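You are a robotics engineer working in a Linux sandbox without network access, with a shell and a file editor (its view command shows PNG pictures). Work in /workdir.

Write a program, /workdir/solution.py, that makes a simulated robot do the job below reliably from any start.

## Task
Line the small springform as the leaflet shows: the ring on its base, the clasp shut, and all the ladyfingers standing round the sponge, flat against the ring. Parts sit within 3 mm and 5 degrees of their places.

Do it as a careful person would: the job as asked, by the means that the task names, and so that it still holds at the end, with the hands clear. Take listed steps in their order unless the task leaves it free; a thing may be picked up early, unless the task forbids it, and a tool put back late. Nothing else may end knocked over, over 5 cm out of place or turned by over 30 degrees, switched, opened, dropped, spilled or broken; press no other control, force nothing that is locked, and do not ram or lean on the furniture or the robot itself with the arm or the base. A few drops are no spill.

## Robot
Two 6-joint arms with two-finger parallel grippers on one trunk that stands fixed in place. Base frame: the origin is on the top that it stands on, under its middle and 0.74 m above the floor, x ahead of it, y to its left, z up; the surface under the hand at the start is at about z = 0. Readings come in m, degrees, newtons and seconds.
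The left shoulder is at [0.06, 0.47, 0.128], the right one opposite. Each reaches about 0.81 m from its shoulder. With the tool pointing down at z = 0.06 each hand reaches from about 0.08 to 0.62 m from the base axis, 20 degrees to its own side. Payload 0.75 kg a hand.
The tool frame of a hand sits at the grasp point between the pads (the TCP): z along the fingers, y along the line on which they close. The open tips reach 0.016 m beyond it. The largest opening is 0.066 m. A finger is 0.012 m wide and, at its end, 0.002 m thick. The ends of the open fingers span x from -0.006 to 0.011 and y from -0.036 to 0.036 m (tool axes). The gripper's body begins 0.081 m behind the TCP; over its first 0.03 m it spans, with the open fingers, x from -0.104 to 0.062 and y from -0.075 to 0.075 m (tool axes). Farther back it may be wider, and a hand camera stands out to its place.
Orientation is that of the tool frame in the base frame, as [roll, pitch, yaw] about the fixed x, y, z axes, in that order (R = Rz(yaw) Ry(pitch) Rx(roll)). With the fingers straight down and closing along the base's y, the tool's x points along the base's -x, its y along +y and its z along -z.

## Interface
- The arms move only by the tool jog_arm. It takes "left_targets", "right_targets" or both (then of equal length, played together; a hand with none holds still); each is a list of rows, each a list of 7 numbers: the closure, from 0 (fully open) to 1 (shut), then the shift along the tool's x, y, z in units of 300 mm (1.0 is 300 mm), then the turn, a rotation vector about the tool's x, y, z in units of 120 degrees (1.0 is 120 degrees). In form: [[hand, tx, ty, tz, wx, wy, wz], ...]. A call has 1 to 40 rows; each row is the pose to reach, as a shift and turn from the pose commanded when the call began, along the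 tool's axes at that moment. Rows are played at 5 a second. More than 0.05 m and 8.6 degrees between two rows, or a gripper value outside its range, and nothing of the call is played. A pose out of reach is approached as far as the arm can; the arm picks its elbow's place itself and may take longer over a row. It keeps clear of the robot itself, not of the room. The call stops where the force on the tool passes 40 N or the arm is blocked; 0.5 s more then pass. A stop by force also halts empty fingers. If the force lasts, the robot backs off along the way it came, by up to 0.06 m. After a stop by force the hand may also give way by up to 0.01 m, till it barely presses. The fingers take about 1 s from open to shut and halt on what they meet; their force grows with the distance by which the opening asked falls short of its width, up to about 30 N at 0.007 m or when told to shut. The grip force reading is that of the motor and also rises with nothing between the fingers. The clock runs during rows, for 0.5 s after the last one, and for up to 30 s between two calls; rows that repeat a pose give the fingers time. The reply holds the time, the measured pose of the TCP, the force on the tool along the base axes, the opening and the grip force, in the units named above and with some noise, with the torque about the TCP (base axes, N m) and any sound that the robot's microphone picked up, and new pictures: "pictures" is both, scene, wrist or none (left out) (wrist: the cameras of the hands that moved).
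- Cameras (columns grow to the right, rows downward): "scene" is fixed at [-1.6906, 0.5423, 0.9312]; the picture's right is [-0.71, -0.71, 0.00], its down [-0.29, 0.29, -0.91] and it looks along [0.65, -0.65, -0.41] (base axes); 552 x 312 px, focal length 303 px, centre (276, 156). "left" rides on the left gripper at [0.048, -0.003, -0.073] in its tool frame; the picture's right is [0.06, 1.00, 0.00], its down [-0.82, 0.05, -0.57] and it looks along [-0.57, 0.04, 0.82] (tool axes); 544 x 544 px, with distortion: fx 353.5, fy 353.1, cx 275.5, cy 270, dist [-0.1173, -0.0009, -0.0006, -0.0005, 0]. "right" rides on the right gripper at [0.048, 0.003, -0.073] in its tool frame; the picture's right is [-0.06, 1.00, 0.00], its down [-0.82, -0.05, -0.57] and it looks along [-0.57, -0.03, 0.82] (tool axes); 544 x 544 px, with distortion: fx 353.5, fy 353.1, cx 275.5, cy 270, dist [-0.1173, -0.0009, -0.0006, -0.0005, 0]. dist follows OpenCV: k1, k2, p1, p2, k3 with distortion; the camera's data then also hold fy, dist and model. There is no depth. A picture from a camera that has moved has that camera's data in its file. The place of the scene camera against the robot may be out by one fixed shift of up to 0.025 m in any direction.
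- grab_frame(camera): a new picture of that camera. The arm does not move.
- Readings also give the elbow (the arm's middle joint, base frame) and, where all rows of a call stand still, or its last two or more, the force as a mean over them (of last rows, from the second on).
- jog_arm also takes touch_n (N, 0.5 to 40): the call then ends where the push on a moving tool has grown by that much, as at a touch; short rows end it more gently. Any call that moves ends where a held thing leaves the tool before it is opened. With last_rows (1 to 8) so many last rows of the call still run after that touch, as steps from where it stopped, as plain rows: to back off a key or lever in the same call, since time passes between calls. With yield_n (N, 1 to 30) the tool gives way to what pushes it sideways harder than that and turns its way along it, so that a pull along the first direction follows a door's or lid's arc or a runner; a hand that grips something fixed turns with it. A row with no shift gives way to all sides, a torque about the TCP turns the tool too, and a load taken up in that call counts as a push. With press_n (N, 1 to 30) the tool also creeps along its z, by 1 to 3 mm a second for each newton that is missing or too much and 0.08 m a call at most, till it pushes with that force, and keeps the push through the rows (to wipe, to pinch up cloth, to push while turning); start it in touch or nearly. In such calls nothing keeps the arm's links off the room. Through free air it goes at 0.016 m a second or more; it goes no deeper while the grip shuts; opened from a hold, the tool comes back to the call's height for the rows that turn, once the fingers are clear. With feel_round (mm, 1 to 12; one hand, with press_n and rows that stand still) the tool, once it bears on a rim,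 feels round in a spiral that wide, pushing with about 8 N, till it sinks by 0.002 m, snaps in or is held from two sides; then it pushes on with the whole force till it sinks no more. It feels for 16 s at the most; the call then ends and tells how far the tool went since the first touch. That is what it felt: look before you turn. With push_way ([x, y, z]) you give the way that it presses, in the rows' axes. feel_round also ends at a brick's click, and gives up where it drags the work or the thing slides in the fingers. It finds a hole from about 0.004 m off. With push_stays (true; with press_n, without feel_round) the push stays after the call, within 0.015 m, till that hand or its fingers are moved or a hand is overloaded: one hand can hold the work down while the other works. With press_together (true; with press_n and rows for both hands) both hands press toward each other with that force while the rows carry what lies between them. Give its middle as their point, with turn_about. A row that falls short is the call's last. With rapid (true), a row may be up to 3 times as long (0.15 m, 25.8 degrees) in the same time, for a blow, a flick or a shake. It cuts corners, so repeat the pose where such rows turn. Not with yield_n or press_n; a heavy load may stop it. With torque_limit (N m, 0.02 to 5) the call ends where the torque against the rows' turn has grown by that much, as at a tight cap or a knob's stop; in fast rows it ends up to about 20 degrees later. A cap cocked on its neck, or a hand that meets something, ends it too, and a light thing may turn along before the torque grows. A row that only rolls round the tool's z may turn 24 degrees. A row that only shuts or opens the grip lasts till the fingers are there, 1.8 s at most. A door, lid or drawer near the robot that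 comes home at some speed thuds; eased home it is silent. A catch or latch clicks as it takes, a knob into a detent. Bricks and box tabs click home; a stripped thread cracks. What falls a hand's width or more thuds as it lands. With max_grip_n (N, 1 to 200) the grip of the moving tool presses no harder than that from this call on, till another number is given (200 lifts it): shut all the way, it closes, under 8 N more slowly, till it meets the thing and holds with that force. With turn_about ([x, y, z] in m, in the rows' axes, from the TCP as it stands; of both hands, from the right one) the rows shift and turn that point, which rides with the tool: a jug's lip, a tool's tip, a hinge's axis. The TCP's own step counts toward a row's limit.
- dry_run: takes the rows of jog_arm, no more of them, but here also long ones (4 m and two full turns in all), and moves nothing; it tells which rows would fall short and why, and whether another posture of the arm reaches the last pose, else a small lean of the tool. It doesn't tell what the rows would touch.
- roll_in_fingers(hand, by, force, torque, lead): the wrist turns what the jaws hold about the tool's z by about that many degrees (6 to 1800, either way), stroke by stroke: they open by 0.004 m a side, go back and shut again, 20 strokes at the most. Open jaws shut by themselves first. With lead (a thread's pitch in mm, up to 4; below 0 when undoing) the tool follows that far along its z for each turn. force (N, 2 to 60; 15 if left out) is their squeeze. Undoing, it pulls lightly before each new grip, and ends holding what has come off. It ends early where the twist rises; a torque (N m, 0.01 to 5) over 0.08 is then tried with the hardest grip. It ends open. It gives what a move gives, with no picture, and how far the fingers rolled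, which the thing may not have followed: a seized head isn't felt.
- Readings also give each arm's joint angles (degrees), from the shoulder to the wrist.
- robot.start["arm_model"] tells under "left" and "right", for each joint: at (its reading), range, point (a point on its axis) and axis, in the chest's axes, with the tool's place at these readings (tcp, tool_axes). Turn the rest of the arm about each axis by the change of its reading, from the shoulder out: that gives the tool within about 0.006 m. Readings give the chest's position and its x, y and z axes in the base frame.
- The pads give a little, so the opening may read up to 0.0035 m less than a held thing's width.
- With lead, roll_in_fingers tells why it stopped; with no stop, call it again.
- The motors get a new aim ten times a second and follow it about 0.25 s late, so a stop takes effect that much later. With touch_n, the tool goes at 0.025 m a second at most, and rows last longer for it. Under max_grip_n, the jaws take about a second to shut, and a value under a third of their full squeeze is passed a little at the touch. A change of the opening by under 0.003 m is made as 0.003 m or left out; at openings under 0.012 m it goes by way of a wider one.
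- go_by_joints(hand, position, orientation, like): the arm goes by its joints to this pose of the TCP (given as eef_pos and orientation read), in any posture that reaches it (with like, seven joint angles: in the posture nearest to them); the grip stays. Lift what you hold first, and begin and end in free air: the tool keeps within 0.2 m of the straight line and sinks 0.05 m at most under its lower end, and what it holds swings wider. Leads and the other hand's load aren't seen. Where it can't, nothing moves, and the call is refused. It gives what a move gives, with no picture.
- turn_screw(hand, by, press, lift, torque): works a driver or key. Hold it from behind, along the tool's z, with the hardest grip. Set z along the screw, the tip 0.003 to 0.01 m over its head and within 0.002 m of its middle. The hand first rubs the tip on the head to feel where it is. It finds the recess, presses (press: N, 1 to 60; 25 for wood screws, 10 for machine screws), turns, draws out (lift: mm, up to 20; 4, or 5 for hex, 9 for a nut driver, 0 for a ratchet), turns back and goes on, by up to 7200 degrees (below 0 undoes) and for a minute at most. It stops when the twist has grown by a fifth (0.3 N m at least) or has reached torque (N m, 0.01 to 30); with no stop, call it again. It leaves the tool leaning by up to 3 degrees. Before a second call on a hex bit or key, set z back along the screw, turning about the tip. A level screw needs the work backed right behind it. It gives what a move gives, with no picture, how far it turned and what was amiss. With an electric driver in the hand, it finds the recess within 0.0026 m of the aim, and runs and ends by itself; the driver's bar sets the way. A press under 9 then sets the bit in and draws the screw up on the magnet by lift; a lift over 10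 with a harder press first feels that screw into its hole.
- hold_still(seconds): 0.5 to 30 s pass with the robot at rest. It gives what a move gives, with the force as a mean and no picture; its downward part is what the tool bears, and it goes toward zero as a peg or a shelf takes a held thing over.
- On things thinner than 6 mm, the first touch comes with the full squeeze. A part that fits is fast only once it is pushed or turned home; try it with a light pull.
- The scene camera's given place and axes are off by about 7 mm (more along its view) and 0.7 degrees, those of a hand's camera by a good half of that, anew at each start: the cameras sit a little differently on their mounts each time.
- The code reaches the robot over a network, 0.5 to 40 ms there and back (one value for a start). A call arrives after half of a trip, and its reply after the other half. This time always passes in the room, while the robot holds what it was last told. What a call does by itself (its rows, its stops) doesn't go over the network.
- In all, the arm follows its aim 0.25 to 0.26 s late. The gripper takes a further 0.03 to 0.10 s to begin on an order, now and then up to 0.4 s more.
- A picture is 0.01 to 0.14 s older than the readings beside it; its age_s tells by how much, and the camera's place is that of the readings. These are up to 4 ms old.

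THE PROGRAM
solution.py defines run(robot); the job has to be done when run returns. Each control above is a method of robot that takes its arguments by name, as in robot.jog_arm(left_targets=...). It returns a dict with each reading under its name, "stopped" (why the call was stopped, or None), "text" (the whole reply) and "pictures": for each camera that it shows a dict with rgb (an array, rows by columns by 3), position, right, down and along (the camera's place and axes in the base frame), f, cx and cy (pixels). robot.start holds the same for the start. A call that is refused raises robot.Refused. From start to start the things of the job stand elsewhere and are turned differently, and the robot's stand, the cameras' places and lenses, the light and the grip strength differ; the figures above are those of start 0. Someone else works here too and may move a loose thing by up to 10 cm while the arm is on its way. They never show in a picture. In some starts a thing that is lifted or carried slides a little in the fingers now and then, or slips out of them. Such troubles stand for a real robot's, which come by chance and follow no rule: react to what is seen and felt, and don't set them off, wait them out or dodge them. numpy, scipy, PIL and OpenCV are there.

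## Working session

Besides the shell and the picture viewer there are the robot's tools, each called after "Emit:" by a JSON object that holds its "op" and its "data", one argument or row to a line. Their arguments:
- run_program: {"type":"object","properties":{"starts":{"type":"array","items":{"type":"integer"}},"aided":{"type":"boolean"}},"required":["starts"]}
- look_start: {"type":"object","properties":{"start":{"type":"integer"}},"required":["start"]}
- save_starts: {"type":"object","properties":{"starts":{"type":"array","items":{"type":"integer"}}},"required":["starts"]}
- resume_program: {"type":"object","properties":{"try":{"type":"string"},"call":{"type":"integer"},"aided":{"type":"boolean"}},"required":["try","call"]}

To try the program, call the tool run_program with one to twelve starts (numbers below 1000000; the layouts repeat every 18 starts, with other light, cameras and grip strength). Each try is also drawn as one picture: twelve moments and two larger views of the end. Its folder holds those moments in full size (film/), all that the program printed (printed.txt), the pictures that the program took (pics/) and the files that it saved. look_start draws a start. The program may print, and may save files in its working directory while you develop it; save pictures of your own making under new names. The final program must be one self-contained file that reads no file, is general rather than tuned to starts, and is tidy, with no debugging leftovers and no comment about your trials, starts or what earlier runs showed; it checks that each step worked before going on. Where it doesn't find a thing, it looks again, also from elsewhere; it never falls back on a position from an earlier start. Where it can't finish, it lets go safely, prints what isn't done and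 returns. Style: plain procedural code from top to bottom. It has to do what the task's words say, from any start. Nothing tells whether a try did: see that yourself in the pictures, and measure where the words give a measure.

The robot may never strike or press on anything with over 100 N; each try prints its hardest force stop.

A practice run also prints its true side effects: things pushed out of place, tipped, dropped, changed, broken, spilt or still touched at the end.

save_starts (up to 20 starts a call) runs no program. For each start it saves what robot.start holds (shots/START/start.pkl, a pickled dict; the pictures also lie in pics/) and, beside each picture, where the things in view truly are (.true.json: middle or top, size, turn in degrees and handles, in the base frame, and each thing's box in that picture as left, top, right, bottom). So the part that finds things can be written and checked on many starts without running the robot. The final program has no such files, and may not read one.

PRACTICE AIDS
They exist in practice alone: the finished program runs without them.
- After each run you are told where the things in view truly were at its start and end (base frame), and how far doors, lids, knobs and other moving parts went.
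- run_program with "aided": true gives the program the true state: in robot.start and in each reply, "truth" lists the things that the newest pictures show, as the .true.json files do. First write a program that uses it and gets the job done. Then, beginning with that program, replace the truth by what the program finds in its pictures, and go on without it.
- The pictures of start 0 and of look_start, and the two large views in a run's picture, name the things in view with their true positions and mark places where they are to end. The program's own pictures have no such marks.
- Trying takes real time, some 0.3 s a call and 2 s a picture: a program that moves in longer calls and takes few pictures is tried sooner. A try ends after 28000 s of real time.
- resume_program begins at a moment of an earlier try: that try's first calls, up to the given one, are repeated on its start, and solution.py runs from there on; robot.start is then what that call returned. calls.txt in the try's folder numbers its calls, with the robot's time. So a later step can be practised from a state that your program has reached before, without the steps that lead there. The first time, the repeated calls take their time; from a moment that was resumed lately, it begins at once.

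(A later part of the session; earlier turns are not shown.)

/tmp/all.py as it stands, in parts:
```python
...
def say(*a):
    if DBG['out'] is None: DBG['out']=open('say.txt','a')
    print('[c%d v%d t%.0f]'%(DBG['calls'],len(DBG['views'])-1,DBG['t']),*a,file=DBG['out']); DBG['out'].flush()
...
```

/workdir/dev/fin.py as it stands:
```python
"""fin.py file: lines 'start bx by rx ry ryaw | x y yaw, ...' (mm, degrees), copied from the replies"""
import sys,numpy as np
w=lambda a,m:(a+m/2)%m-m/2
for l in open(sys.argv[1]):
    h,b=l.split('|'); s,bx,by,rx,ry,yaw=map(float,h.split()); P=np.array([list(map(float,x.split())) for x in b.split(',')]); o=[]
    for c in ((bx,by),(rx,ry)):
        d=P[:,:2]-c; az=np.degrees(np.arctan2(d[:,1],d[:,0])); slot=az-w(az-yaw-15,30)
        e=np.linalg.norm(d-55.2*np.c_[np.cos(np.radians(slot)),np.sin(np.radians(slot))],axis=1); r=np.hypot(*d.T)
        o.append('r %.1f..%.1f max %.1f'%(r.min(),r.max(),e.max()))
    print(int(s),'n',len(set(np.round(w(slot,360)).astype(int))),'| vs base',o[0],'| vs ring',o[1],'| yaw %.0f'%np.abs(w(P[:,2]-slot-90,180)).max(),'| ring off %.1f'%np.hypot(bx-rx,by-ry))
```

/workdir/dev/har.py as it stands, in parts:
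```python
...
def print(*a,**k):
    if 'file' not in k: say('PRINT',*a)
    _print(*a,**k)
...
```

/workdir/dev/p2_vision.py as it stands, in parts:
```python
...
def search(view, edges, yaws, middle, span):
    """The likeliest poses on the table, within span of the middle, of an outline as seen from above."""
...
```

View /workdir/runs/042_start102/film.png

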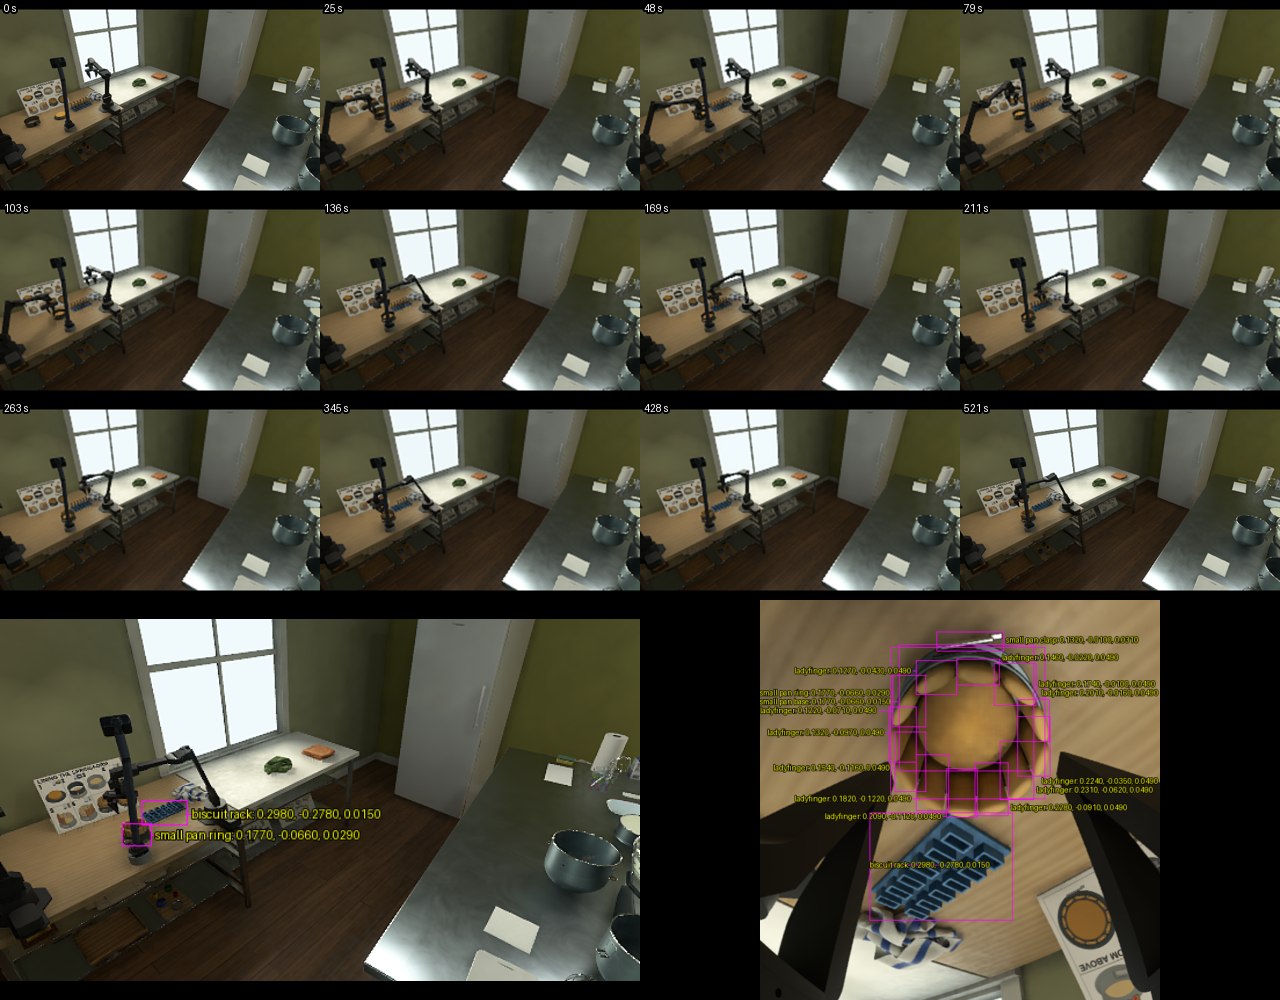

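Emit:
{"op": "run_program", "data": {
  "starts": [110,111,112,113,114,115,116,117,118,119]
}}

```text
start 110: the program ran to its end; ended at 489 s after 397 calls; force stops 0; side effects: none; picture: runs/043_start110/film.png
truly, at the start (base frame, m): small pan base middle [0.329, 0.025, 0.015], turned 135.0 degrees; small pan ring middle [0.371, 0.248, 0.026], turned -91.0 degrees; ladyfinger middle [0.407, -0.296, 0.052], turned -167.0 degrees; ladyfinger middle [0.399, -0.261, 0.052], turned -167.0 degrees; ladyfinger middle [0.391, -0.226, 0.052], turned -167.0 degrees; ladyfinger middle [0.383, -0.191, 0.052], turned -167.0 degrees; ladyfinger middle [0.376, -0.156, 0.052], turned -167.0 degrees; ladyfinger middle [0.368, -0.121, 0.052], turned -167.0 degrees; ladyfinger middle [0.352, -0.308, 0.052], turned -167.0 degrees; ladyfinger middle [0.344, -0.273, 0.052], turned -167.0 degrees; ladyfinger middle [0.336, -0.238, 0.052], turned -167.0 degrees; ladyfinger middle [0.329, -0.203, 0.052], turned -167.0 degrees; ladyfinger middle [0.321, -0.168, 0.052], turned -167.0 degrees; ladyfinger middle [0.313, -0.133, 0.052], turned -167.0 degrees; striped tea towel middle [0.37, -0.43, 0.023], its own corners [[0.37, -0.462, 0.001], [0.48, -0.37, 0.009], [0.367, -0.375, 0.039], [0.214, -0.519, 0.001]], 21% lying open; small pan clasp middle [0.278, 0.236, 0.028], turned to 90.0 degrees (shut 0.0, open 90.0)
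truly, at the end (base frame, m): small pan base middle [0.19, -0.068, 0.015], turned 139.0 degrees; small pan ring middle [0.189, -0.067, 0.029], turned -130.0 degrees; ladyfinger middle [0.167, -0.118, 0.049], turned 155.0 degrees; ladyfinger middle [0.144, -0.098, 0.049], turned 124.0 degrees; ladyfinger middle [0.134, -0.072, 0.049], turned -90.0 degrees; ladyfinger middle [0.139, -0.045, 0.049], turned -116.0 degrees; ladyfinger middle [0.158, -0.023, 0.049], turned -146.0 degrees; ladyfinger middle [0.185, -0.012, 0.049], turned -176.0 degrees; ladyfinger middle [0.212, -0.017, 0.049], turned 154.0 degrees; ladyfinger middle [0.235, -0.036, 0.049], turned 124.0 degrees; ladyfinger middle [0.245, -0.063, 0.049], turned -85.0 degrees; ladyfinger middle [0.239, -0.091, 0.049], turned -116.0 degrees; ladyfinger middle [0.22, -0.113, 0.049], turned -145.0 degrees; ladyfinger middle [0.195, -0.122, 0.049], turned -176.0 degrees; small pan clasp middle [0.144, -0.012, 0.031], turned to 0.0 degrees (shut 0.0, open 90.0); biscuit rack middle [0.357, -0.218, 0.015], turned -78.0 degrees
truly, parts that move: small pan clasp turns from 0 (shut) to 90 (open) degrees: 90 at the start, -0 to 90 on the way, 0 at the end
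The springform is lined.

start 111: the program ran to its end; ended at 458 s after 379 calls; force stops 0; side effects: none; picture: runs/043_start111/film.png
truly, at the start (base frame, m): small pan base middle [0.336, 0.051, 0.015], turned 41.0 degrees; small pan ring middle [0.41, 0.354, 0.026], turned -72.0 degrees; ladyfinger middle [0.355, -0.304, 0.052], turned -178.0 degrees; ladyfinger middle [0.353, -0.268, 0.052], turned -178.0 degrees; ladyfinger middle [0.352, -0.232, 0.052], turned -178.0 degrees; ladyfinger middle [0.35, -0.196, 0.052], turned -178.0 degrees; ladyfinger middle [0.349, -0.16, 0.052], turned -178.0 degrees; ladyfinger middle [0.347, -0.124, 0.052], turned -178.0 degrees; ladyfinger middle [0.299, -0.306, 0.052], turned -178.0 degrees; ladyfinger middle [0.297, -0.27, 0.052], turned -178.0 degrees; ladyfinger middle [0.296, -0.234, 0.052], turned -178.0 degrees; ladyfinger middle [0.294, -0.198, 0.052], turned -178.0 degrees; ladyfinger middle [0.293, -0.162, 0.052], turned -178.0 degrees; ladyfinger middle [0.291, -0.126, 0.052], turned -178.0 degrees; striped tea towel middle [0.37, -0.43, 0.023], its own corners [[0.37, -0.462, 0.001], [0.48, -0.37, 0.009], [0.367, -0.375, 0.039], [0.214, -0.519, 0.001]], 21% lying open; springform leaflet middle [0.574, -0.019, 0.133], turned -94.0 degrees
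truly, at the end (base frame, m): small pan base middle [0.157, -0.077, 0.015], turned 44.0 degrees; small pan ring middle [0.156, -0.076, 0.029], turned -128.0 degrees; ladyfinger middle [0.136, -0.128, 0.049], turned 157.0 degrees; ladyfinger middle [0.112, -0.11, 0.049], turned 126.0 degrees; ladyfinger middle [0.102, -0.083, 0.049], turned -84.0 degrees; ladyfinger middle [0.106, -0.056, 0.049], turned -115.0 degrees; ladyfinger middle [0.123, -0.033, 0.049], turned -143.0 degrees; ladyfinger middle [0.149, -0.023, 0.049], turned -174.0 degrees; ladyfinger middle [0.177, -0.026, 0.049], turned 156.0 degrees; ladyfinger middle [0.2, -0.043, 0.049], turned 127.0 degrees; ladyfinger middle [0.211, -0.069, 0.049], turned -83.0 degrees; ladyfinger middle [0.208, -0.097, 0.049], turned -113.0 degrees; ladyfinger middle [0.19, -0.12, 0.049], turned -143.0 degrees; ladyfinger middle [0.164, -0.131, 0.049], turned -173.0 degrees; small pan clasp middle [0.109, -0.023, 0.031], turned to 0.0 degrees (shut 0.0, open 90.0); biscuit rack middle [0.319, -0.22, 0.015], turned -88.0 degrees
truly, parts that move: small pan clasp turns from 0 (shut) to 90 (open) degrees: 90 at the start, -0 to 90 on the way, 0 at the end
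The springform is lined.

start 112: the program ran to its end; ended at 567 s after 469 calls; force stops 0; side effects: none; picture: runs/043_start112/film.png
truly, at the start (base frame, m): small pan base middle [0.341, 0.056, 0.015], turned -155.0 degrees; small pan ring middle [0.353, 0.253, 0.026], turned -116.0 degrees; ladyfinger middle [0.327, -0.301, 0.052], turned 166.0 degrees; ladyfinger middle [0.335, -0.266, 0.052], turned 166.0 degrees; ladyfinger middle [0.344, -0.231, 0.052], turned 166.0 degrees; ladyfinger middle [0.352, -0.196, 0.052], turned 166.0 degrees; ladyfinger middle [0.361, -0.161, 0.052], turned 166.0 degrees; ladyfinger middle [0.37, -0.126, 0.052], turned 166.0 degrees; ladyfinger middle [0.272, -0.288, 0.052], turned 166.0 degrees; ladyfinger middle [0.281, -0.253, 0.052], turned 166.0 degrees; ladyfinger middle [0.289, -0.218, 0.052], turned 166.0 degrees; ladyfinger middle [0.298, -0.183, 0.052], turned 166.0 degrees; ladyfinger middle [0.307, -0.148, 0.052], turned 166.0 degrees; ladyfinger middle [0.315, -0.113, 0.052], turned 166.0 degrees; striped tea towel middle [0.37, -0.43, 0.023], its own corners [[0.37, -0.462, 0.001], [0.48, -0.37, 0.009], [0.367, -0.375, 0.039], [0.214, -0.519, 0.001]], 21% lying open; biscuit rack middle [0.321, -0.207, 0.015], turned -104.0 degrees
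truly, at the end (base frame, m): small pan base middle [0.188, -0.081, 0.015], turned -150.0 degrees; small pan ring middle [0.188, -0.08, 0.029], turned -125.0 degrees; ladyfinger middle [0.17, -0.132, 0.049], turned 160.0 degrees; ladyfinger middle [0.147, -0.116, 0.049], turned 130.0 degrees; ladyfinger middle [0.134, -0.09, 0.049], turned -80.0 degrees; ladyfinger middle [0.136, -0.063, 0.049], turned -109.0 degrees; ladyfinger middle [0.152, -0.039, 0.049], turned -140.0 degrees; ladyfinger middle [0.178, -0.027, 0.049], turned -169.0 degrees; ladyfinger middle [0.208, -0.029, 0.049], turned 160.0 degrees; ladyfinger middle [0.23, -0.046, 0.049], turned 130.0 degrees; ladyfinger middle [0.243, -0.071, 0.049], turned -79.0 degrees; ladyfinger middle [0.24, -0.101, 0.049], turned -112.0 degrees; ladyfinger middle [0.224, -0.123, 0.049], turned -140.0 degrees; ladyfinger middle [0.199, -0.135, 0.049], turned -169.0 degrees; small pan clasp middle [0.138, -0.03, 0.031], turned to 0.0 degrees (shut 0.0, open 90.0); biscuit rack middle [0.313, -0.218, 0.015], turned -104.0 degrees
truly, parts that move: small pan clasp turns from 0 (shut) to 90 (open) degrees: 90 at the start, -0 to 90 on the way, 0 at the end
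Trouble: ladyfinger 1 is not at its place
Trouble: the right arm was stopped: stopped in row 5 (right hand): the held thing left the tool; the commanded pose is now the measured one
The springform is lined.

start 113: the program ran to its end; ended at 497 s after 408 calls; force stops 0; side effects: none; picture: runs/043_start113/film.png
truly, at the start (base frame, m): small pan base middle [0.262, -0.031, 0.015], turned 37.0 degrees; small pan ring middle [0.249, 0.296, 0.026], turned -135.0 degrees; ladyfinger middle [0.337, -0.393, 0.052], turned 171.0 degrees; ladyfinger middle [0.342, -0.358, 0.052], turned 171.0 degrees; ladyfinger middle [0.348, -0.322, 0.052], turned 171.0 degrees; ladyfinger middle [0.353, -0.287, 0.052], turned 171.0 degrees; ladyfinger middle [0.359, -0.251, 0.052], turned 171.0 degrees; ladyfinger middle [0.364, -0.216, 0.052], turned 171.0 degrees; ladyfinger middle [0.281, -0.385, 0.052], turned 171.0 degrees; ladyfinger middle [0.287, -0.349, 0.052], turned 171.0 degrees; ladyfinger middle [0.292, -0.314, 0.052], turned 171.0 degrees; ladyfinger middle [0.298, -0.278, 0.052], turned 171.0 degrees; ladyfinger middle [0.303, -0.243, 0.052], turned 171.0 degrees; ladyfinger middle [0.309, -0.207, 0.052], turned 171.0 degrees; biscuit rack middle [0.323, -0.3, 0.015], turned -99.0 degrees; striped tea towel middle [0.37, -0.53, 0.023], its own corners [[0.37, -0.562, 0.001], [0.48, -0.47, 0.009], [0.367, -0.475, 0.039], [0.214, -0.619, 0.001]], 21% lying open
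truly, at the end (base frame, m): small pan base middle [0.204, -0.085, 0.015], turned 41.0 degrees; small pan ring middle [0.203, -0.085, 0.029], turned -134.0 degrees; ladyfinger middle [0.178, -0.133, 0.049], turned 151.0 degrees; ladyfinger middle [0.156, -0.114, 0.049], turned 121.0 degrees; ladyfinger middle [0.149, -0.086, 0.049], turned -91.0 degrees; ladyfinger middle [0.156, -0.058, 0.049], turned -119.0 degrees; ladyfinger middle [0.176, -0.038, 0.049], turned -150.0 degrees; ladyfinger middle [0.203, -0.03, 0.049], turned -180.0 degrees; ladyfinger middle [0.231, -0.037, 0.049], turned 150.0 degrees; ladyfinger middle [0.251, -0.057, 0.049], turned 120.0 degrees; ladyfinger middle [0.258, -0.086, 0.049], turned -90.0 degrees; ladyfinger middle [0.251, -0.113, 0.049], turned -120.0 degrees; ladyfinger middle [0.232, -0.132, 0.049], turned -150.0 degrees; ladyfinger middle [0.205, -0.139, 0.049], turned -179.0 degrees; small pan clasp middle [0.162, -0.027, 0.031], turned to 0.0 degrees (shut 0.0, open 90.0); biscuit rack middle [0.318, -0.305, 0.015], turned -98.0 degrees
truly, parts that move: small pan clasp turns from 0 (shut) to 90 (open) degrees: 90 at the start, -0 to 90 on the way, 0 at the end
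Trouble: ladyfinger 11 is not at its place
Trouble: ladyfinger 11 is not at its place
The springform is lined.

start 114: the program ran to its end; ended at 454 s after 379 calls; force stops 0; side effects: none; picture: runs/043_start114/film.png
truly, at the start (base frame, m): small pan base middle [0.326, 0.104, 0.015], turned -21.0 degrees; small pan ring middle [0.351, 0.382, 0.026], turned -109.0 degrees; ladyfinger middle [0.321, -0.296, 0.052], turned 177.0 degrees; ladyfinger middle [0.323, -0.26, 0.052], turned 177.0 degrees; ladyfinger middle [0.325, -0.224, 0.052], turned 177.0 degrees; ladyfinger middle [0.327, -0.188, 0.052], turned 177.0 degrees; ladyfinger middle [0.329, -0.152, 0.052], turned 177.0 degrees; ladyfinger middle [0.331, -0.116, 0.052], turned 177.0 degrees; ladyfinger middle [0.265, -0.292, 0.052], turned 177.0 degrees; ladyfinger middle [0.267, -0.256, 0.052], turned 177.0 degrees; ladyfinger middle [0.269, -0.221, 0.052], turned 177.0 degrees; ladyfinger middle [0.271, -0.185, 0.052], turned 177.0 degrees; ladyfinger middle [0.273, -0.149, 0.052], turned 177.0 degrees; ladyfinger middle [0.275, -0.113, 0.052], turned 177.0 degrees; striped tea towel middle [0.37, -0.43, 0.023], its own corners [[0.37, -0.462, 0.001], [0.48, -0.37, 0.009], [0.367, -0.375, 0.039], [0.214, -0.519, 0.001]], 21% lying open; springform leaflet middle [0.571, 0.049, 0.133], turned -89.0 degrees
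truly, at the end (base frame, m): small pan base middle [0.151, -0.092, 0.015], turned -19.0 degrees; small pan ring middle [0.151, -0.092, 0.029], turned -116.0 degrees; ladyfinger middle [0.141, -0.146, 0.049], turned 169.0 degrees; ladyfinger middle [0.116, -0.134, 0.049], turned 139.0 degrees; ladyfinger middle [0.1, -0.111, 0.049], turned 110.0 degrees; ladyfinger middle [0.097, -0.083, 0.049], turned -101.0 degrees; ladyfinger middle [0.108, -0.056, 0.049], turned -131.0 degrees; ladyfinger middle [0.133, -0.041, 0.049], turned -162.0 degrees; ladyfinger middle [0.162, -0.038, 0.049], turned 168.0 degrees; ladyfinger middle [0.187, -0.051, 0.049], turned 138.0 degrees; ladyfinger middle [0.204, -0.075, 0.049], turned 109.0 degrees; ladyfinger middle [0.206, -0.104, 0.049], turned -102.0 degrees; ladyfinger middle [0.192, -0.129, 0.049], turned -131.0 degrees; ladyfinger middle [0.169, -0.145, 0.049], turned -160.0 degrees; small pan clasp middle [0.094, -0.05, 0.031], turned to 0.0 degrees (shut 0.0, open 90.0); biscuit rack middle [0.294, -0.213, 0.015], turned -92.0 degrees
truly, parts that move: small pan clasp turns from 0 (shut) to 90 (open) degrees: 90 at the start, -0 to 90 on the way, 0 at the end; cream bakery box lid turns from 90 (shut) to 0 (open) degrees: 0 at the start, 0 to 0 on the way, 0 at the end; cream bakery box right side turns from 90 (shut) to 0 (open) degrees: 0 at the start, 0 to 0 on the way, 0 at the end
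The springform is lined.

start 115: the program ran to its end; ended at 464 s after 382 calls; force stops 0; side effects: none; picture: runs/043_start115/film.png
truly, at the start (base frame, m): small pan base middle [0.342, 0.083, 0.015], turned 179.0 degrees; small pan ring middle [0.22, 0.352, 0.026], turned -40.0 degrees; ladyfinger middle [0.291, -0.291, 0.052], turned 159.0 degrees; ladyfinger middle [0.304, -0.258, 0.052], turned 159.0 degrees; ladyfinger middle [0.317, -0.224, 0.052], turned 159.0 degrees; ladyfinger middle [0.33, -0.191, 0.052], turned 159.0 degrees; ladyfinger middle [0.343, -0.157, 0.052], turned 159.0 degrees; ladyfinger middle [0.356, -0.123, 0.052], turned 159.0 degrees; ladyfinger middle [0.239, -0.271, 0.052], turned 159.0 degrees; ladyfinger middle [0.252, -0.238, 0.052], turned 159.0 degrees; ladyfinger middle [0.265, -0.204, 0.052], turned 159.0 degrees; ladyfinger middle [0.277, -0.17, 0.052], turned 159.0 degrees; ladyfinger middle [0.29, -0.137, 0.052], turned 159.0 degrees; ladyfinger middle [0.303, -0.103, 0.052], turned 159.0 degrees; biscuit rack middle [0.297, -0.197, 0.015], turned -111.0 degrees; springform leaflet middle [0.559, 0.014, 0.133], turned -84.0 degrees
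truly, at the end (base frame, m): small pan base middle [0.171, -0.073, 0.015], turned -177.0 degrees; small pan ring middle [0.171, -0.071, 0.029], turned -128.0 degrees; ladyfinger middle [0.15, -0.122, 0.049], turned 156.0 degrees; ladyfinger middle [0.127, -0.106, 0.049], turned 126.0 degrees; ladyfinger middle [0.117, -0.079, 0.049], turned -85.0 degrees; ladyfinger middle [0.12, -0.051, 0.049], turned -114.0 degrees; ladyfinger middle [0.138, -0.028, 0.049], turned -144.0 degrees; ladyfinger middle [0.165, -0.017, 0.049], turned -173.0 degrees; ladyfinger middle [0.193, -0.022, 0.049], turned 156.0 degrees; ladyfinger middle [0.215, -0.04, 0.049], turned 126.0 degrees; ladyfinger middle [0.226, -0.066, 0.049], turned -84.0 degrees; ladyfinger middle [0.222, -0.093, 0.049], turned -114.0 degrees; ladyfinger middle [0.205, -0.116, 0.049], turned -142.0 degrees; ladyfinger middle [0.179, -0.127, 0.049], turned -172.0 degrees; small pan clasp middle [0.124, -0.018, 0.031], turned to 0.0 degrees (shut 0.0, open 90.0); biscuit rack middle [0.292, -0.207, 0.015], turned -111.0 degrees
truly, parts that move: small pan clasp turns from 0 (shut) to 90 (open) degrees: 90 at the start, -0 to 90 on the way, 0 at the end
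The springform is lined.

start 116: the program ran to its end; ended at 447 s after 374 calls; force stops 0; side effects: none; picture: runs/043_start116/film.png
truly, at the start (base frame, m): small pan base middle [0.317, 0.089, 0.015], turned -138.0 degrees; small pan ring middle [0.27, 0.395, 0.026], turned -74.0 degrees; ladyfinger middle [0.362, -0.295, 0.052], turned -172.0 degrees; ladyfinger middle [0.357, -0.259, 0.052], turned -172.0 degrees; ladyfinger middle [0.352, -0.224, 0.052], turned -172.0 degrees; ladyfinger middle [0.346, -0.188, 0.052], turned -172.0 degrees; ladyfinger middle [0.341, -0.152, 0.052], turned -172.0 degrees; ladyfinger middle [0.336, -0.117, 0.052], turned -172.0 degrees; ladyfinger middle [0.307, -0.303, 0.052], turned -172.0 degrees; ladyfinger middle [0.296, -0.232, 0.052], turned -172.0 degrees; ladyfinger middle [0.291, -0.196, 0.052], turned -172.0 degrees; ladyfinger middle [0.286, -0.161, 0.052], turned -172.0 degrees; ladyfinger middle [0.28, -0.125, 0.052], turned -172.0 degrees; striped tea towel middle [0.37, -0.43, 0.023], its own corners [[0.37, -0.462, 0.001], [0.48, -0.37, 0.009], [0.367, -0.375, 0.039], [0.214, -0.519, 0.001]], 21% lying open; springform leaflet middle [0.582, 0.024, 0.133], turned -84.0 degrees; biscuit rack middle [0.321, -0.21, 0.015], turned -82.0 degrees
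truly, at the end (base frame, m): small pan base middle [0.183, -0.082, 0.015], turned -135.0 degrees; small pan ring middle [0.183, -0.082, 0.029], turned -124.0 degrees; ladyfinger middle [0.167, -0.135, 0.049], turned 161.0 degrees; ladyfinger middle [0.141, -0.118, 0.049], turned 130.0 degrees; ladyfinger middle [0.129, -0.092, 0.049], turned 102.0 degrees; ladyfinger middle [0.131, -0.065, 0.049], turned -108.0 degrees; ladyfinger middle [0.147, -0.041, 0.049], turned -139.0 degrees; ladyfinger middle [0.172, -0.03, 0.049], turned -170.0 degrees; ladyfinger middle [0.202, -0.03, 0.049], turned 161.0 degrees; ladyfinger middle [0.224, -0.046, 0.049], turned 131.0 degrees; ladyfinger middle [0.236, -0.072, 0.049], turned 101.0 degrees; ladyfinger middle [0.235, -0.1, 0.049], turned -110.0 degrees; ladyfinger middle [0.219, -0.124, 0.049], turned -138.0 degrees; ladyfinger middle [0.195, -0.136, 0.049], turned -168.0 degrees; small pan clasp middle [0.132, -0.032, 0.031], turned to 0.0 degrees (shut 0.0, open 90.0); biscuit rack middle [0.315, -0.217, 0.015], turned -81.0 degrees
truly, parts that move: small pan clasp turns from 0 (shut) to 90 (open) degrees: 90 at the start, -0 to 90 on the way, 0 at the end; cream bakery box front wall turns from 90 (shut) to 0 (open) degrees: -0 at the start, -0 to -0 on the way, -0 at the end; cream bakery box right front ear turns from 90 (shut) to 0 (open) degrees: -0 at the start, -0 to -0 on the way, -0 at the end; cream bakery box right back ear turns from 90 (shut) to 0 (open) degrees: 0 at the start, 0 to 0 on the way, 0 at the end; cream bakery box right side turns from 90 (shut) to 0 (open) degrees: 0 at the start, 0 to 0 on the way, 0 at the end; cream bakery box lid turns from 90 (shut) to 0 (open) degrees: 0 at the start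, 0 to 0 on the way, 0 at the end; cream bakery box right lid wing turns from 90 (shut) to 0 (open) degrees: 0 at the start, 0 to 0 on the way, 0 at the end
The springform is lined.

start 117: the program ran to its end; ended at 465 s after 370 calls; force stops 0; side effects: none; picture: runs/043_start117/film.png
truly, at the start (base frame, m): small pan base middle [0.328, 0.117, 0.015], turned -159.0 degrees; small pan ring middle [0.269, 0.321, 0.026], turned -42.0 degrees; ladyfinger middle [0.364, -0.302, 0.052], turned -168.0 degrees; ladyfinger middle [0.356, -0.267, 0.052], turned -168.0 degrees; ladyfinger middle [0.349, -0.232, 0.052], turned -168.0 degrees; ladyfinger middle [0.341, -0.197, 0.052], turned -168.0 degrees; ladyfinger middle [0.334, -0.161, 0.052], turned -168.0 degrees; ladyfinger middle [0.326, -0.126, 0.052], turned -168.0 degrees; ladyfinger middle [0.309, -0.314, 0.052], turned -168.0 degrees; ladyfinger middle [0.302, -0.279, 0.052], turned -168.0 degrees; ladyfinger middle [0.294, -0.243, 0.052], turned -168.0 degrees; ladyfinger middle [0.287, -0.208, 0.052], turned -168.0 degrees; ladyfinger middle [0.279, -0.173, 0.052], turned -168.0 degrees; ladyfinger middle [0.271, -0.138, 0.052], turned -168.0 degrees; springform leaflet middle [0.568, 0.085, 0.133], turned -88.0 degrees; striped tea towel middle [0.37, -0.43, 0.023], its own corners [[0.37, -0.462, 0.001], [0.48, -0.37, 0.009], [0.367, -0.375, 0.039], [0.214, -0.519, 0.001]], 21% lying open
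truly, at the end (base frame, m): small pan base middle [0.192, -0.027, 0.015], turned -155.0 degrees; small pan ring middle [0.192, -0.027, 0.029], turned -117.0 degrees; ladyfinger middle [0.181, -0.08, 0.049], turned 167.0 degrees; ladyfinger middle [0.156, -0.067, 0.049], turned 137.0 degrees; ladyfinger middle [0.14, -0.045, 0.049], turned 107.0 degrees; ladyfinger middle [0.139, -0.015, 0.049], turned -104.0 degrees; ladyfinger middle [0.152, 0.01, 0.049], turned -133.0 degrees; ladyfinger middle [0.175, 0.025, 0.049], turned -163.0 degrees; ladyfinger middle [0.204, 0.027, 0.049], turned 167.0 degrees; ladyfinger middle [0.229, 0.012, 0.049], turned 137.0 degrees; ladyfinger middle [0.245, -0.013, 0.049], turned 108.0 degrees; ladyfinger middle [0.246, -0.039, 0.049], turned -103.0 degrees; ladyfinger middle [0.233, -0.063, 0.049], turned -133.0 degrees; ladyfinger middle [0.209, -0.079, 0.049], turned -162.0 degrees; small pan clasp middle [0.136, 0.017, 0.031], turned to 0.0 degrees (shut 0.0, open 90.0); biscuit rack middle [0.311, -0.226, 0.015], turned -78.0 degrees
truly, parts that move: small pan clasp turns from 0 (shut) to 90 (open) degrees: 90 at the start, -0 to 90 on the way, 0 at the end
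The springform is lined.

start 118: the program ran to its end; ended at 471 s after 383 calls; force stops 0; side effects: none; picture: runs/043_start118/film.png
truly, at the start (base frame, m): small pan base middle [0.33, 0.039, 0.015], turned 64.0 degrees; small pan ring middle [0.36, 0.333, 0.026], turned -45.0 degrees; ladyfinger middle [0.374, -0.299, 0.052], turned -171.0 degrees; ladyfinger middle [0.368, -0.263, 0.052], turned -171.0 degrees; ladyfinger middle [0.363, -0.227, 0.052], turned -171.0 degrees; ladyfinger middle [0.357, -0.192, 0.052], turned -171.0 degrees; ladyfinger middle [0.352, -0.156, 0.052], turned -171.0 degrees; ladyfinger middle [0.346, -0.121, 0.052], turned -171.0 degrees; ladyfinger middle [0.318, -0.307, 0.052], turned -171.0 degrees; ladyfinger middle [0.313, -0.272, 0.052], turned -171.0 degrees; ladyfinger middle [0.307, -0.236, 0.052], turned -171.0 degrees; ladyfinger middle [0.302, -0.201, 0.052], turned -171.0 degrees; ladyfinger middle [0.296, -0.165, 0.052], turned -171.0 degrees; ladyfinger middle [0.291, -0.129, 0.052], turned -171.0 degrees; springform leaflet middle [0.598, 0.053, 0.133], turned -90.0 degrees; small pan clasp middle [0.304, 0.257, 0.028], turned to 90.0 degrees (shut 0.0, open 90.0)
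truly, at the end (base frame, m): small pan base middle [0.149, -0.08, 0.015], turned 67.0 degrees; small pan ring middle [0.149, -0.08, 0.029], turned -136.0 degrees; ladyfinger middle [0.121, -0.127, 0.049], turned 149.0 degrees; ladyfinger middle [0.101, -0.106, 0.049], turned 118.0 degrees; ladyfinger middle [0.095, -0.078, 0.049], turned -92.0 degrees; ladyfinger middle [0.101, -0.052, 0.049], turned -122.0 degrees; ladyfinger middle [0.123, -0.032, 0.049], turned -152.0 degrees; ladyfinger middle [0.15, -0.025, 0.049], turned 178.0 degrees; ladyfinger middle [0.178, -0.033, 0.049], turned 149.0 degrees; ladyfinger middle [0.198, -0.054, 0.049], turned 118.0 degrees; ladyfinger middle [0.205, -0.081, 0.049], turned -91.0 degrees; ladyfinger middle [0.197, -0.109, 0.049], turned -121.0 degrees; ladyfinger middle [0.176, -0.128, 0.049], turned -151.0 degrees; ladyfinger middle [0.149, -0.135, 0.049], turned 179.0 degrees; small pan clasp middle [0.109, -0.021, 0.031], turned to 0.0 degrees (shut 0.0, open 90.0); biscuit rack middle [0.331, -0.216, 0.015], turned -81.0 degrees
truly, parts that move: small pan clasp turns from 0 (shut) to 90 (open) degrees: 90 at the start, -0 to 90 on the way, 0 at the end; cream bakery box right side turns from 90 (shut) to 0 (open) degrees: 0 at the start, 0 to 0 on the way, 0 at the end
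The springform is lined.

start 119: the program ran to its end; ended at 465 s after 381 calls; force stops 0; side effects: none; picture: runs/043_start119/film.png
truly, at the start (base frame, m): small pan base middle [0.33, 0.039, 0.015], turned 135.0 degrees; small pan ring middle [0.285, 0.294, 0.026], turned -160.0 degrees; ladyfinger middle [0.328, -0.301, 0.052], turned -178.0 degrees; ladyfinger middle [0.327, -0.265, 0.052], turned -178.0 degrees; ladyfinger middle [0.325, -0.229, 0.052], turned -178.0 degrees; ladyfinger middle [0.324, -0.193, 0.052], turned -178.0 degrees; ladyfinger middle [0.322, -0.157, 0.052], turned -178.0 degrees; ladyfinger middle [0.321, -0.121, 0.052], turned -178.0 degrees; ladyfinger middle [0.272, -0.303, 0.052], turned -178.0 degrees; ladyfinger middle [0.271, -0.267, 0.052], turned -178.0 degrees; ladyfinger middle [0.269, -0.231, 0.052], turned -178.0 degrees; ladyfinger middle [0.268, -0.195, 0.052], turned -178.0 degrees; ladyfinger middle [0.266, -0.159, 0.052], turned -178.0 degrees; ladyfinger middle [0.265, -0.123, 0.052], turned -178.0 degrees; small pan clasp middle [0.24, 0.377, 0.028], turned to 90.0 degrees (shut 0.0, open 90.0); striped tea towel middle [0.37, -0.43, 0.023], its own corners [[0.37, -0.462, 0.001], [0.48, -0.37, 0.009], [0.367, -0.375, 0.039], [0.214, -0.519, 0.001]], 21% lying open
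truly, at the end (base frame, m): small pan base middle [0.152, -0.098, 0.015], turned 137.0 degrees; small pan ring middle [0.152, -0.099, 0.029], turned -128.0 degrees; ladyfinger middle [0.131, -0.148, 0.049], turned 157.0 degrees; ladyfinger middle [0.108, -0.131, 0.049], turned 126.0 degrees; ladyfinger middle [0.098, -0.104, 0.049], turned -84.0 degrees; ladyfinger middle [0.101, -0.076, 0.049], turned -113.0 degrees; ladyfinger middle [0.119, -0.054, 0.049], turned -143.0 degrees; ladyfinger middle [0.146, -0.043, 0.049], turned -174.0 degrees; ladyfinger middle [0.174, -0.047, 0.049], turned 157.0 degrees; ladyfinger middle [0.196, -0.065, 0.049], turned 126.0 degrees; ladyfinger middle [0.207, -0.09, 0.049], turned -81.0 degrees; ladyfinger middle [0.203, -0.119, 0.049], turned -113.0 degrees; ladyfinger middle [0.185, -0.142, 0.049], turned -142.0 degrees; ladyfinger middle [0.159, -0.153, 0.049], turned -173.0 degrees; small pan clasp middle [0.104, -0.046, 0.031], turned to 0.0 degrees (shut 0.0, open 90.0); biscuit rack middle [0.289, -0.222, 0.015], turned -87.0 degrees
truly, parts that move: small pan clasp turns from 0 (shut) to 90 (open) degrees: 90 at the start, -0 to 90 on the way, 0 at the end
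The springform is lined.
```

```bash
cd /workdir/dev && cat > r043.txt <<'EOF'
110 190 -68 189 -67 -130|167 -118 155,144 -98 124,134 -72 -90,139 -45 -116,158 -23 -146,185 -12 -176,212 -17 154,235 -36 124,245 -63 -85,239 -91 -116,220 -113 -145,195 -122 -176
111 157 -77 156 -76 -128|136 -128 157,112 -110 126,102 -83 -84,106 -56 -115,123 -33 -143,149 -23 -174,177 -26 156,200 -43 127,211 -69 -83,208 -97 -113,190 -120 -143,164 -131 -173
112 188 -81 188 -80 -125|170 -132 160,147 -116 130,134 -90 -80,136 -63 -109,152 -39 -140,178 -27 -169,208 -29 160,230 -46 130,243 -71 -79,240 -101 -112,224 -123 -140,199 -135 -169
113 204 -85 203 -85 -134|178 -133 151,156 -114 121,149 -86 -91,156 -58 -119,176 -38 -150,203 -30 -180,231 -37 150,251 -57 120,258 -86 -90,251 -113 -120,232 -132 -150,205 -139 -179
114 151 -92 151 -92 -116|141 -146 169,116 -134 139,100 -111 110,97 -83 -101,108 -56 -131,133 -41 -162,162 -38 168,187 -51 138,204 -75 109,206 -104 -102,192 -129 -131,169 -145 -160
115 171 -73 171 -71 -128|150 -122 156,127 -106 126,117 -79 -85,120 -51 -114,138 -28 -144,165 -17 -173,193 -22 156,215 -40 126,226 -66 -84,222 -93 -114,205 -116 -142,179 -127 -172
116 183 -82 183 -82 -124|167 -135 161,141 -118 130,129 -92 102,131 -65 -108,147 -41 -139,172 -30 -170,202 -30 161,224 -46 131,236 -72 101,235 -100 -110,219 -124 -138,195 -136 -168
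117 192 -27 192 -27 -117|181 -80 167,156 -67 137,140 -45 107,139 -15 -104,152 10 -133,175 25 -163,204 27 167,229 12 137,245 -13 108,246 -39 -103,233 -63 -133,209 -79 -162
118 149 -80 149 -80 -136|121 -127 149,101 -106 118,95 -78 -92,101 -52 -122,123 -32 -152,150 -25 178,178 -33 149,198 -54 118,205 -81 -91,197 -109 -121,176 -128 -151,149 -135 179
119 152 -98 152 -99 -128|131 -148 157,108 -131 126,98 -104 -84,101 -76 -113,119 -54 -143,146 -43 -174,174 -47 157,196 -65 126,207 -90 -81,203 -119 -113,185 -142 -142,159 -153 -173
EOF
python3 fin.py r043.txt; cmp /workdir/solution.py ../runs/043_start119/solution.py && cmp /workdir/solution.py ../runs/042_start100/solution.py && echo "same file as tried"; grep -nE "truth|open\(|pickle|imwrite|import |print\(" /workdir/solution.py; grep -n -i -B4 -A3 "left the tool" ../runs/043_start112/calls.txt | cut -c1-160; head -3 ../runs/043_start112/calls.txt | cut -c1-160; ls ../runs/043_start112/pics | sed -n '1,4p'
python3 - <<'EOF'
import cv2,numpy as np
T=[]
for s in range(110,120):
    im=cv2.imread('/workdir/runs/043_start%d/film.png'%s)[605:855,825:1075].copy(); im=(255*(im/255)**.8).astype(np.uint8); cv2.putText(im,str(s),(3,245),0,.6,(255,255,255),2); T.append(im)
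cv2.imwrite('/workdir/pics/ends.png',np.vstack([np.hstack(T[:5]),np.hstack(T[5:])]))
EOF
```

```text
110 n 12 | vs base r 54.1..56.2 max 1.8 | vs ring r 53.8..56.1 max 1.6 | yaw 5 | ring off 1.4
111 n 12 | vs base r 54.2..55.8 max 1.6 | vs ring r 53.5..56.1 max 2.0 | yaw 2 | ring off 1.4
112 n 12 | vs base r 53.9..55.9 max 1.5 | vs ring r 53.9..56.1 max 2.1 | yaw 2 | ring off 1.0
113 n 12 | vs base r 54.0..56.1 max 2.3 | vs ring r 54.0..55.6 max 2.0 | yaw 2 | ring off 1.0
114 n 12 | vs base r 54.1..56.3 max 1.7 | vs ring r 54.1..56.3 max 1.7 | yaw 1 | ring off 0.0
115 n 12 | vs base r 53.3..56.3 max 1.9 | vs ring r 53.7..56.6 max 2.2 | yaw 2 | ring off 2.0
116 n 12 | vs base r 53.2..55.4 max 2.2 | vs ring r 53.2..55.4 max 2.2 | yaw 1 | ring off 0.0
117 n 12 | vs base r 53.8..55.3 max 3.1 | vs ring r 53.8..55.3 max 3.1 | yaw 2 | ring off 0.0
118 n 12 | vs base r 54.0..56.1 max 1.6 | vs ring r 54.0..56.1 max 1.6 | yaw 1 | ring off 0.0
119 n 12 | vs base r 54.2..55.6 max 1.3 | vs ring r 53.3..56.5 max 2.3 | yaw 2 | ring off 1.0
same file as tried
10:import cv2
11:import numpy as np
12:from scipy.spatial.transform import Rotation
1597:            print("Trouble:", trouble)
1623:    print("Not done: %s." % undone if undone else "The springform is lined.")
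1 1.7 s jog_arm
2 1.7 s grab_frame
3 4.5 s jog_arm
000_left.json
000_left.png
000_right.json
000_right.png
```

View /workdir/pics/ends.png

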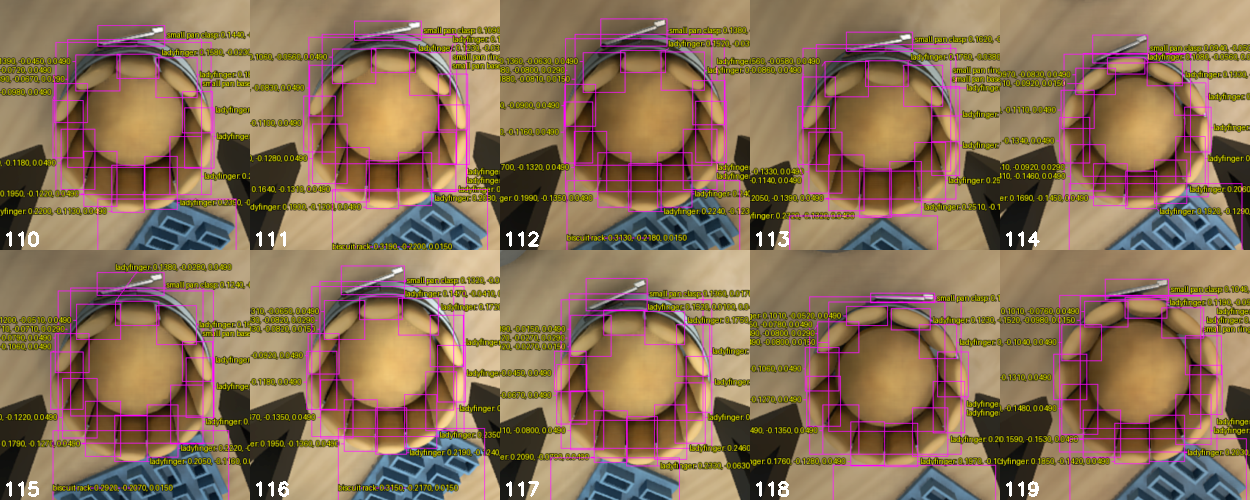

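```bash
cd /workdir/dev && cat > st.py <<'EOF'
"""st.py runs: estimated and true errors at the last check, by slot"""
import sys,glob,re,numpy as np
np.set_printoptions(precision=1,suppress=True,linewidth=200,sign=' ')
R=[]; w=lambda a:(a+180)%360-180
for p in sys.argv[1:]:
  for d in glob.glob('/workdir/runs/%s*'%p):
    last={}
    for l in open(d+'/say.txt'):
        m=re.search(r'CHECK ladyfinger (\d+) r (\S+) az (\S+) z \S+ out (\S+) tang (\S+) yaw (\S+) TRUE r (\S+) az (\S+) z (\S+) tilt (\S+) yaw (\S+)',l)
        if m: last[int(m[1])]=[float(x) for x in m.groups()]
    if len(last)==12 and 'is lined' in open(d+'/printed.txt').read(): R.append([last[k] for k in range(1,13)])
R=np.array(R); k=R[...,0]
er,et,ey=R[...,1]-55,w(R[...,2]-15-30*k)*.96,R[...,5]+w(R[...,2]-15-30*k); tr,tt,ty=R[...,6]-55,w(R[...,7]-15-30*k)*.96,R[...,10]+w(R[...,7]-15-30*k)
print(len(R),'runs')
for n,a in (('true r',tr),('true t',tt),('true y',ty),('r-est ',tr-er),('t-est ',tt-et),('y-est ',ty-ey)): print(n,a.mean(0),'sd',a.std(0).round(1),'all %.2f %.2f'%(a.mean(),a.std()))
print('t bias by run',(tt-et).mean(1))
E=np.hypot(er,et); Y=np.hypot(np.maximum(abs(ey),abs(R[...,5])),np.hypot(R[...,3],R[...,4]))
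print('est mm >',[(x,round(float((E>x).sum()/len(R)),2)) for x in (1.5,1.7,1.9,2.1,2.3)]); print('est deg >',[(x,round(float((Y>x).sum()/len(R)),2)) for x in (2.5,3,3.3,3.6,4)])
print('true max',np.sort(np.hypot(tr-.2,tt).max(1))); print('yaw max',np.sort(abs(ty).max(1)))
EOF
python3 st.py 034 035 036 037 041
```

```text
20 runs
true r [-0.4 -0.2 -0.  -0.   0.4  0.3  0.1 -0.   0.1  0.2 -0.1 -0.2] sd [ 0.6  0.6  0.5  0.8  0.7  0.7  0.6  0.8  0.6  0.5  0.7  0.9] all 0.01 0.72
true t [ 0.7  0.5  0.7  0.2  0.2  0.1  0.3  0.2  0.1 -0.3 -0.6  0.3] sd [ 0.9  1.2  1.3  1.2  1.3  0.7  1.   1.3  0.9  1.   1.   1.3] all 0.19 1.17
true y [ 0.7 -0.1 -0.1 -0.2 -0.2 -0.4 -0.1  0.2 -0.4 -0.6 -0.7  0. ] sd [ 1.   1.2  1.5  1.3  1.1  1.2  0.8  1.   0.8  1.1  1.   1.1] all -0.15 1.16
r-est  [-0.6 -0.3 -0.3 -0.   0.3  0.2 -0.  -0.   0.1 -0.1 -0.3 -0.2] sd [ 0.3  0.4  0.4  0.5  0.4  0.5  0.4  0.3  0.5  0.5  0.5  0.5] all -0.10 0.50
t-est  [ 0.2  0.4  0.6  0.4  0.5  0.4  0.4  0.1 -0.1  0.1  0.   0.1] sd [ 0.8  0.9  0.8  0.8  0.9  0.7  0.7  0.9  0.7  0.8  0.8  0.9] all 0.27 0.84
y-est  [-0.1  0.5 -0.3  0.1  0.3  0.3  0.5  0.5  0.6 -0.1  0.1  0.5] sd [ 0.9  0.8  1.   0.9  0.9  1.1  1.   0.9  0.7  0.9  0.9  0.9] all 0.23 0.95
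t bias by run [ 0.2  0.9  1.   0.7  1.   0.8 -0.6 -0.9 -0.3  1.7  1.4 -0.8  0.3 -0.3  0.4 -0.3  0.1 -0.2  0.4 -0.3]
est mm > [(1.5, 0.85), (1.7, 0.45), (1.9, 0.2), (2.1, 0.05), (2.3, 0.05)]
est deg > [(2.5, 0.75), (3, 0.45), (3.3, 0.25), (3.6, 0.15), (4, 0.1)]
true max [ 1.5  1.9  1.9  2.   2.1  2.1  2.1  2.1  2.2  2.2  2.2  2.3  2.3  2.4  2.4  2.6  2.7  2.8  3.   3.7]
yaw max [ 1.  1.  1.  1.  1.  2.  2.  2.  2.  2.  2.  2.  2.  2.  3.  3.  3.  4.  4.  4.]
```

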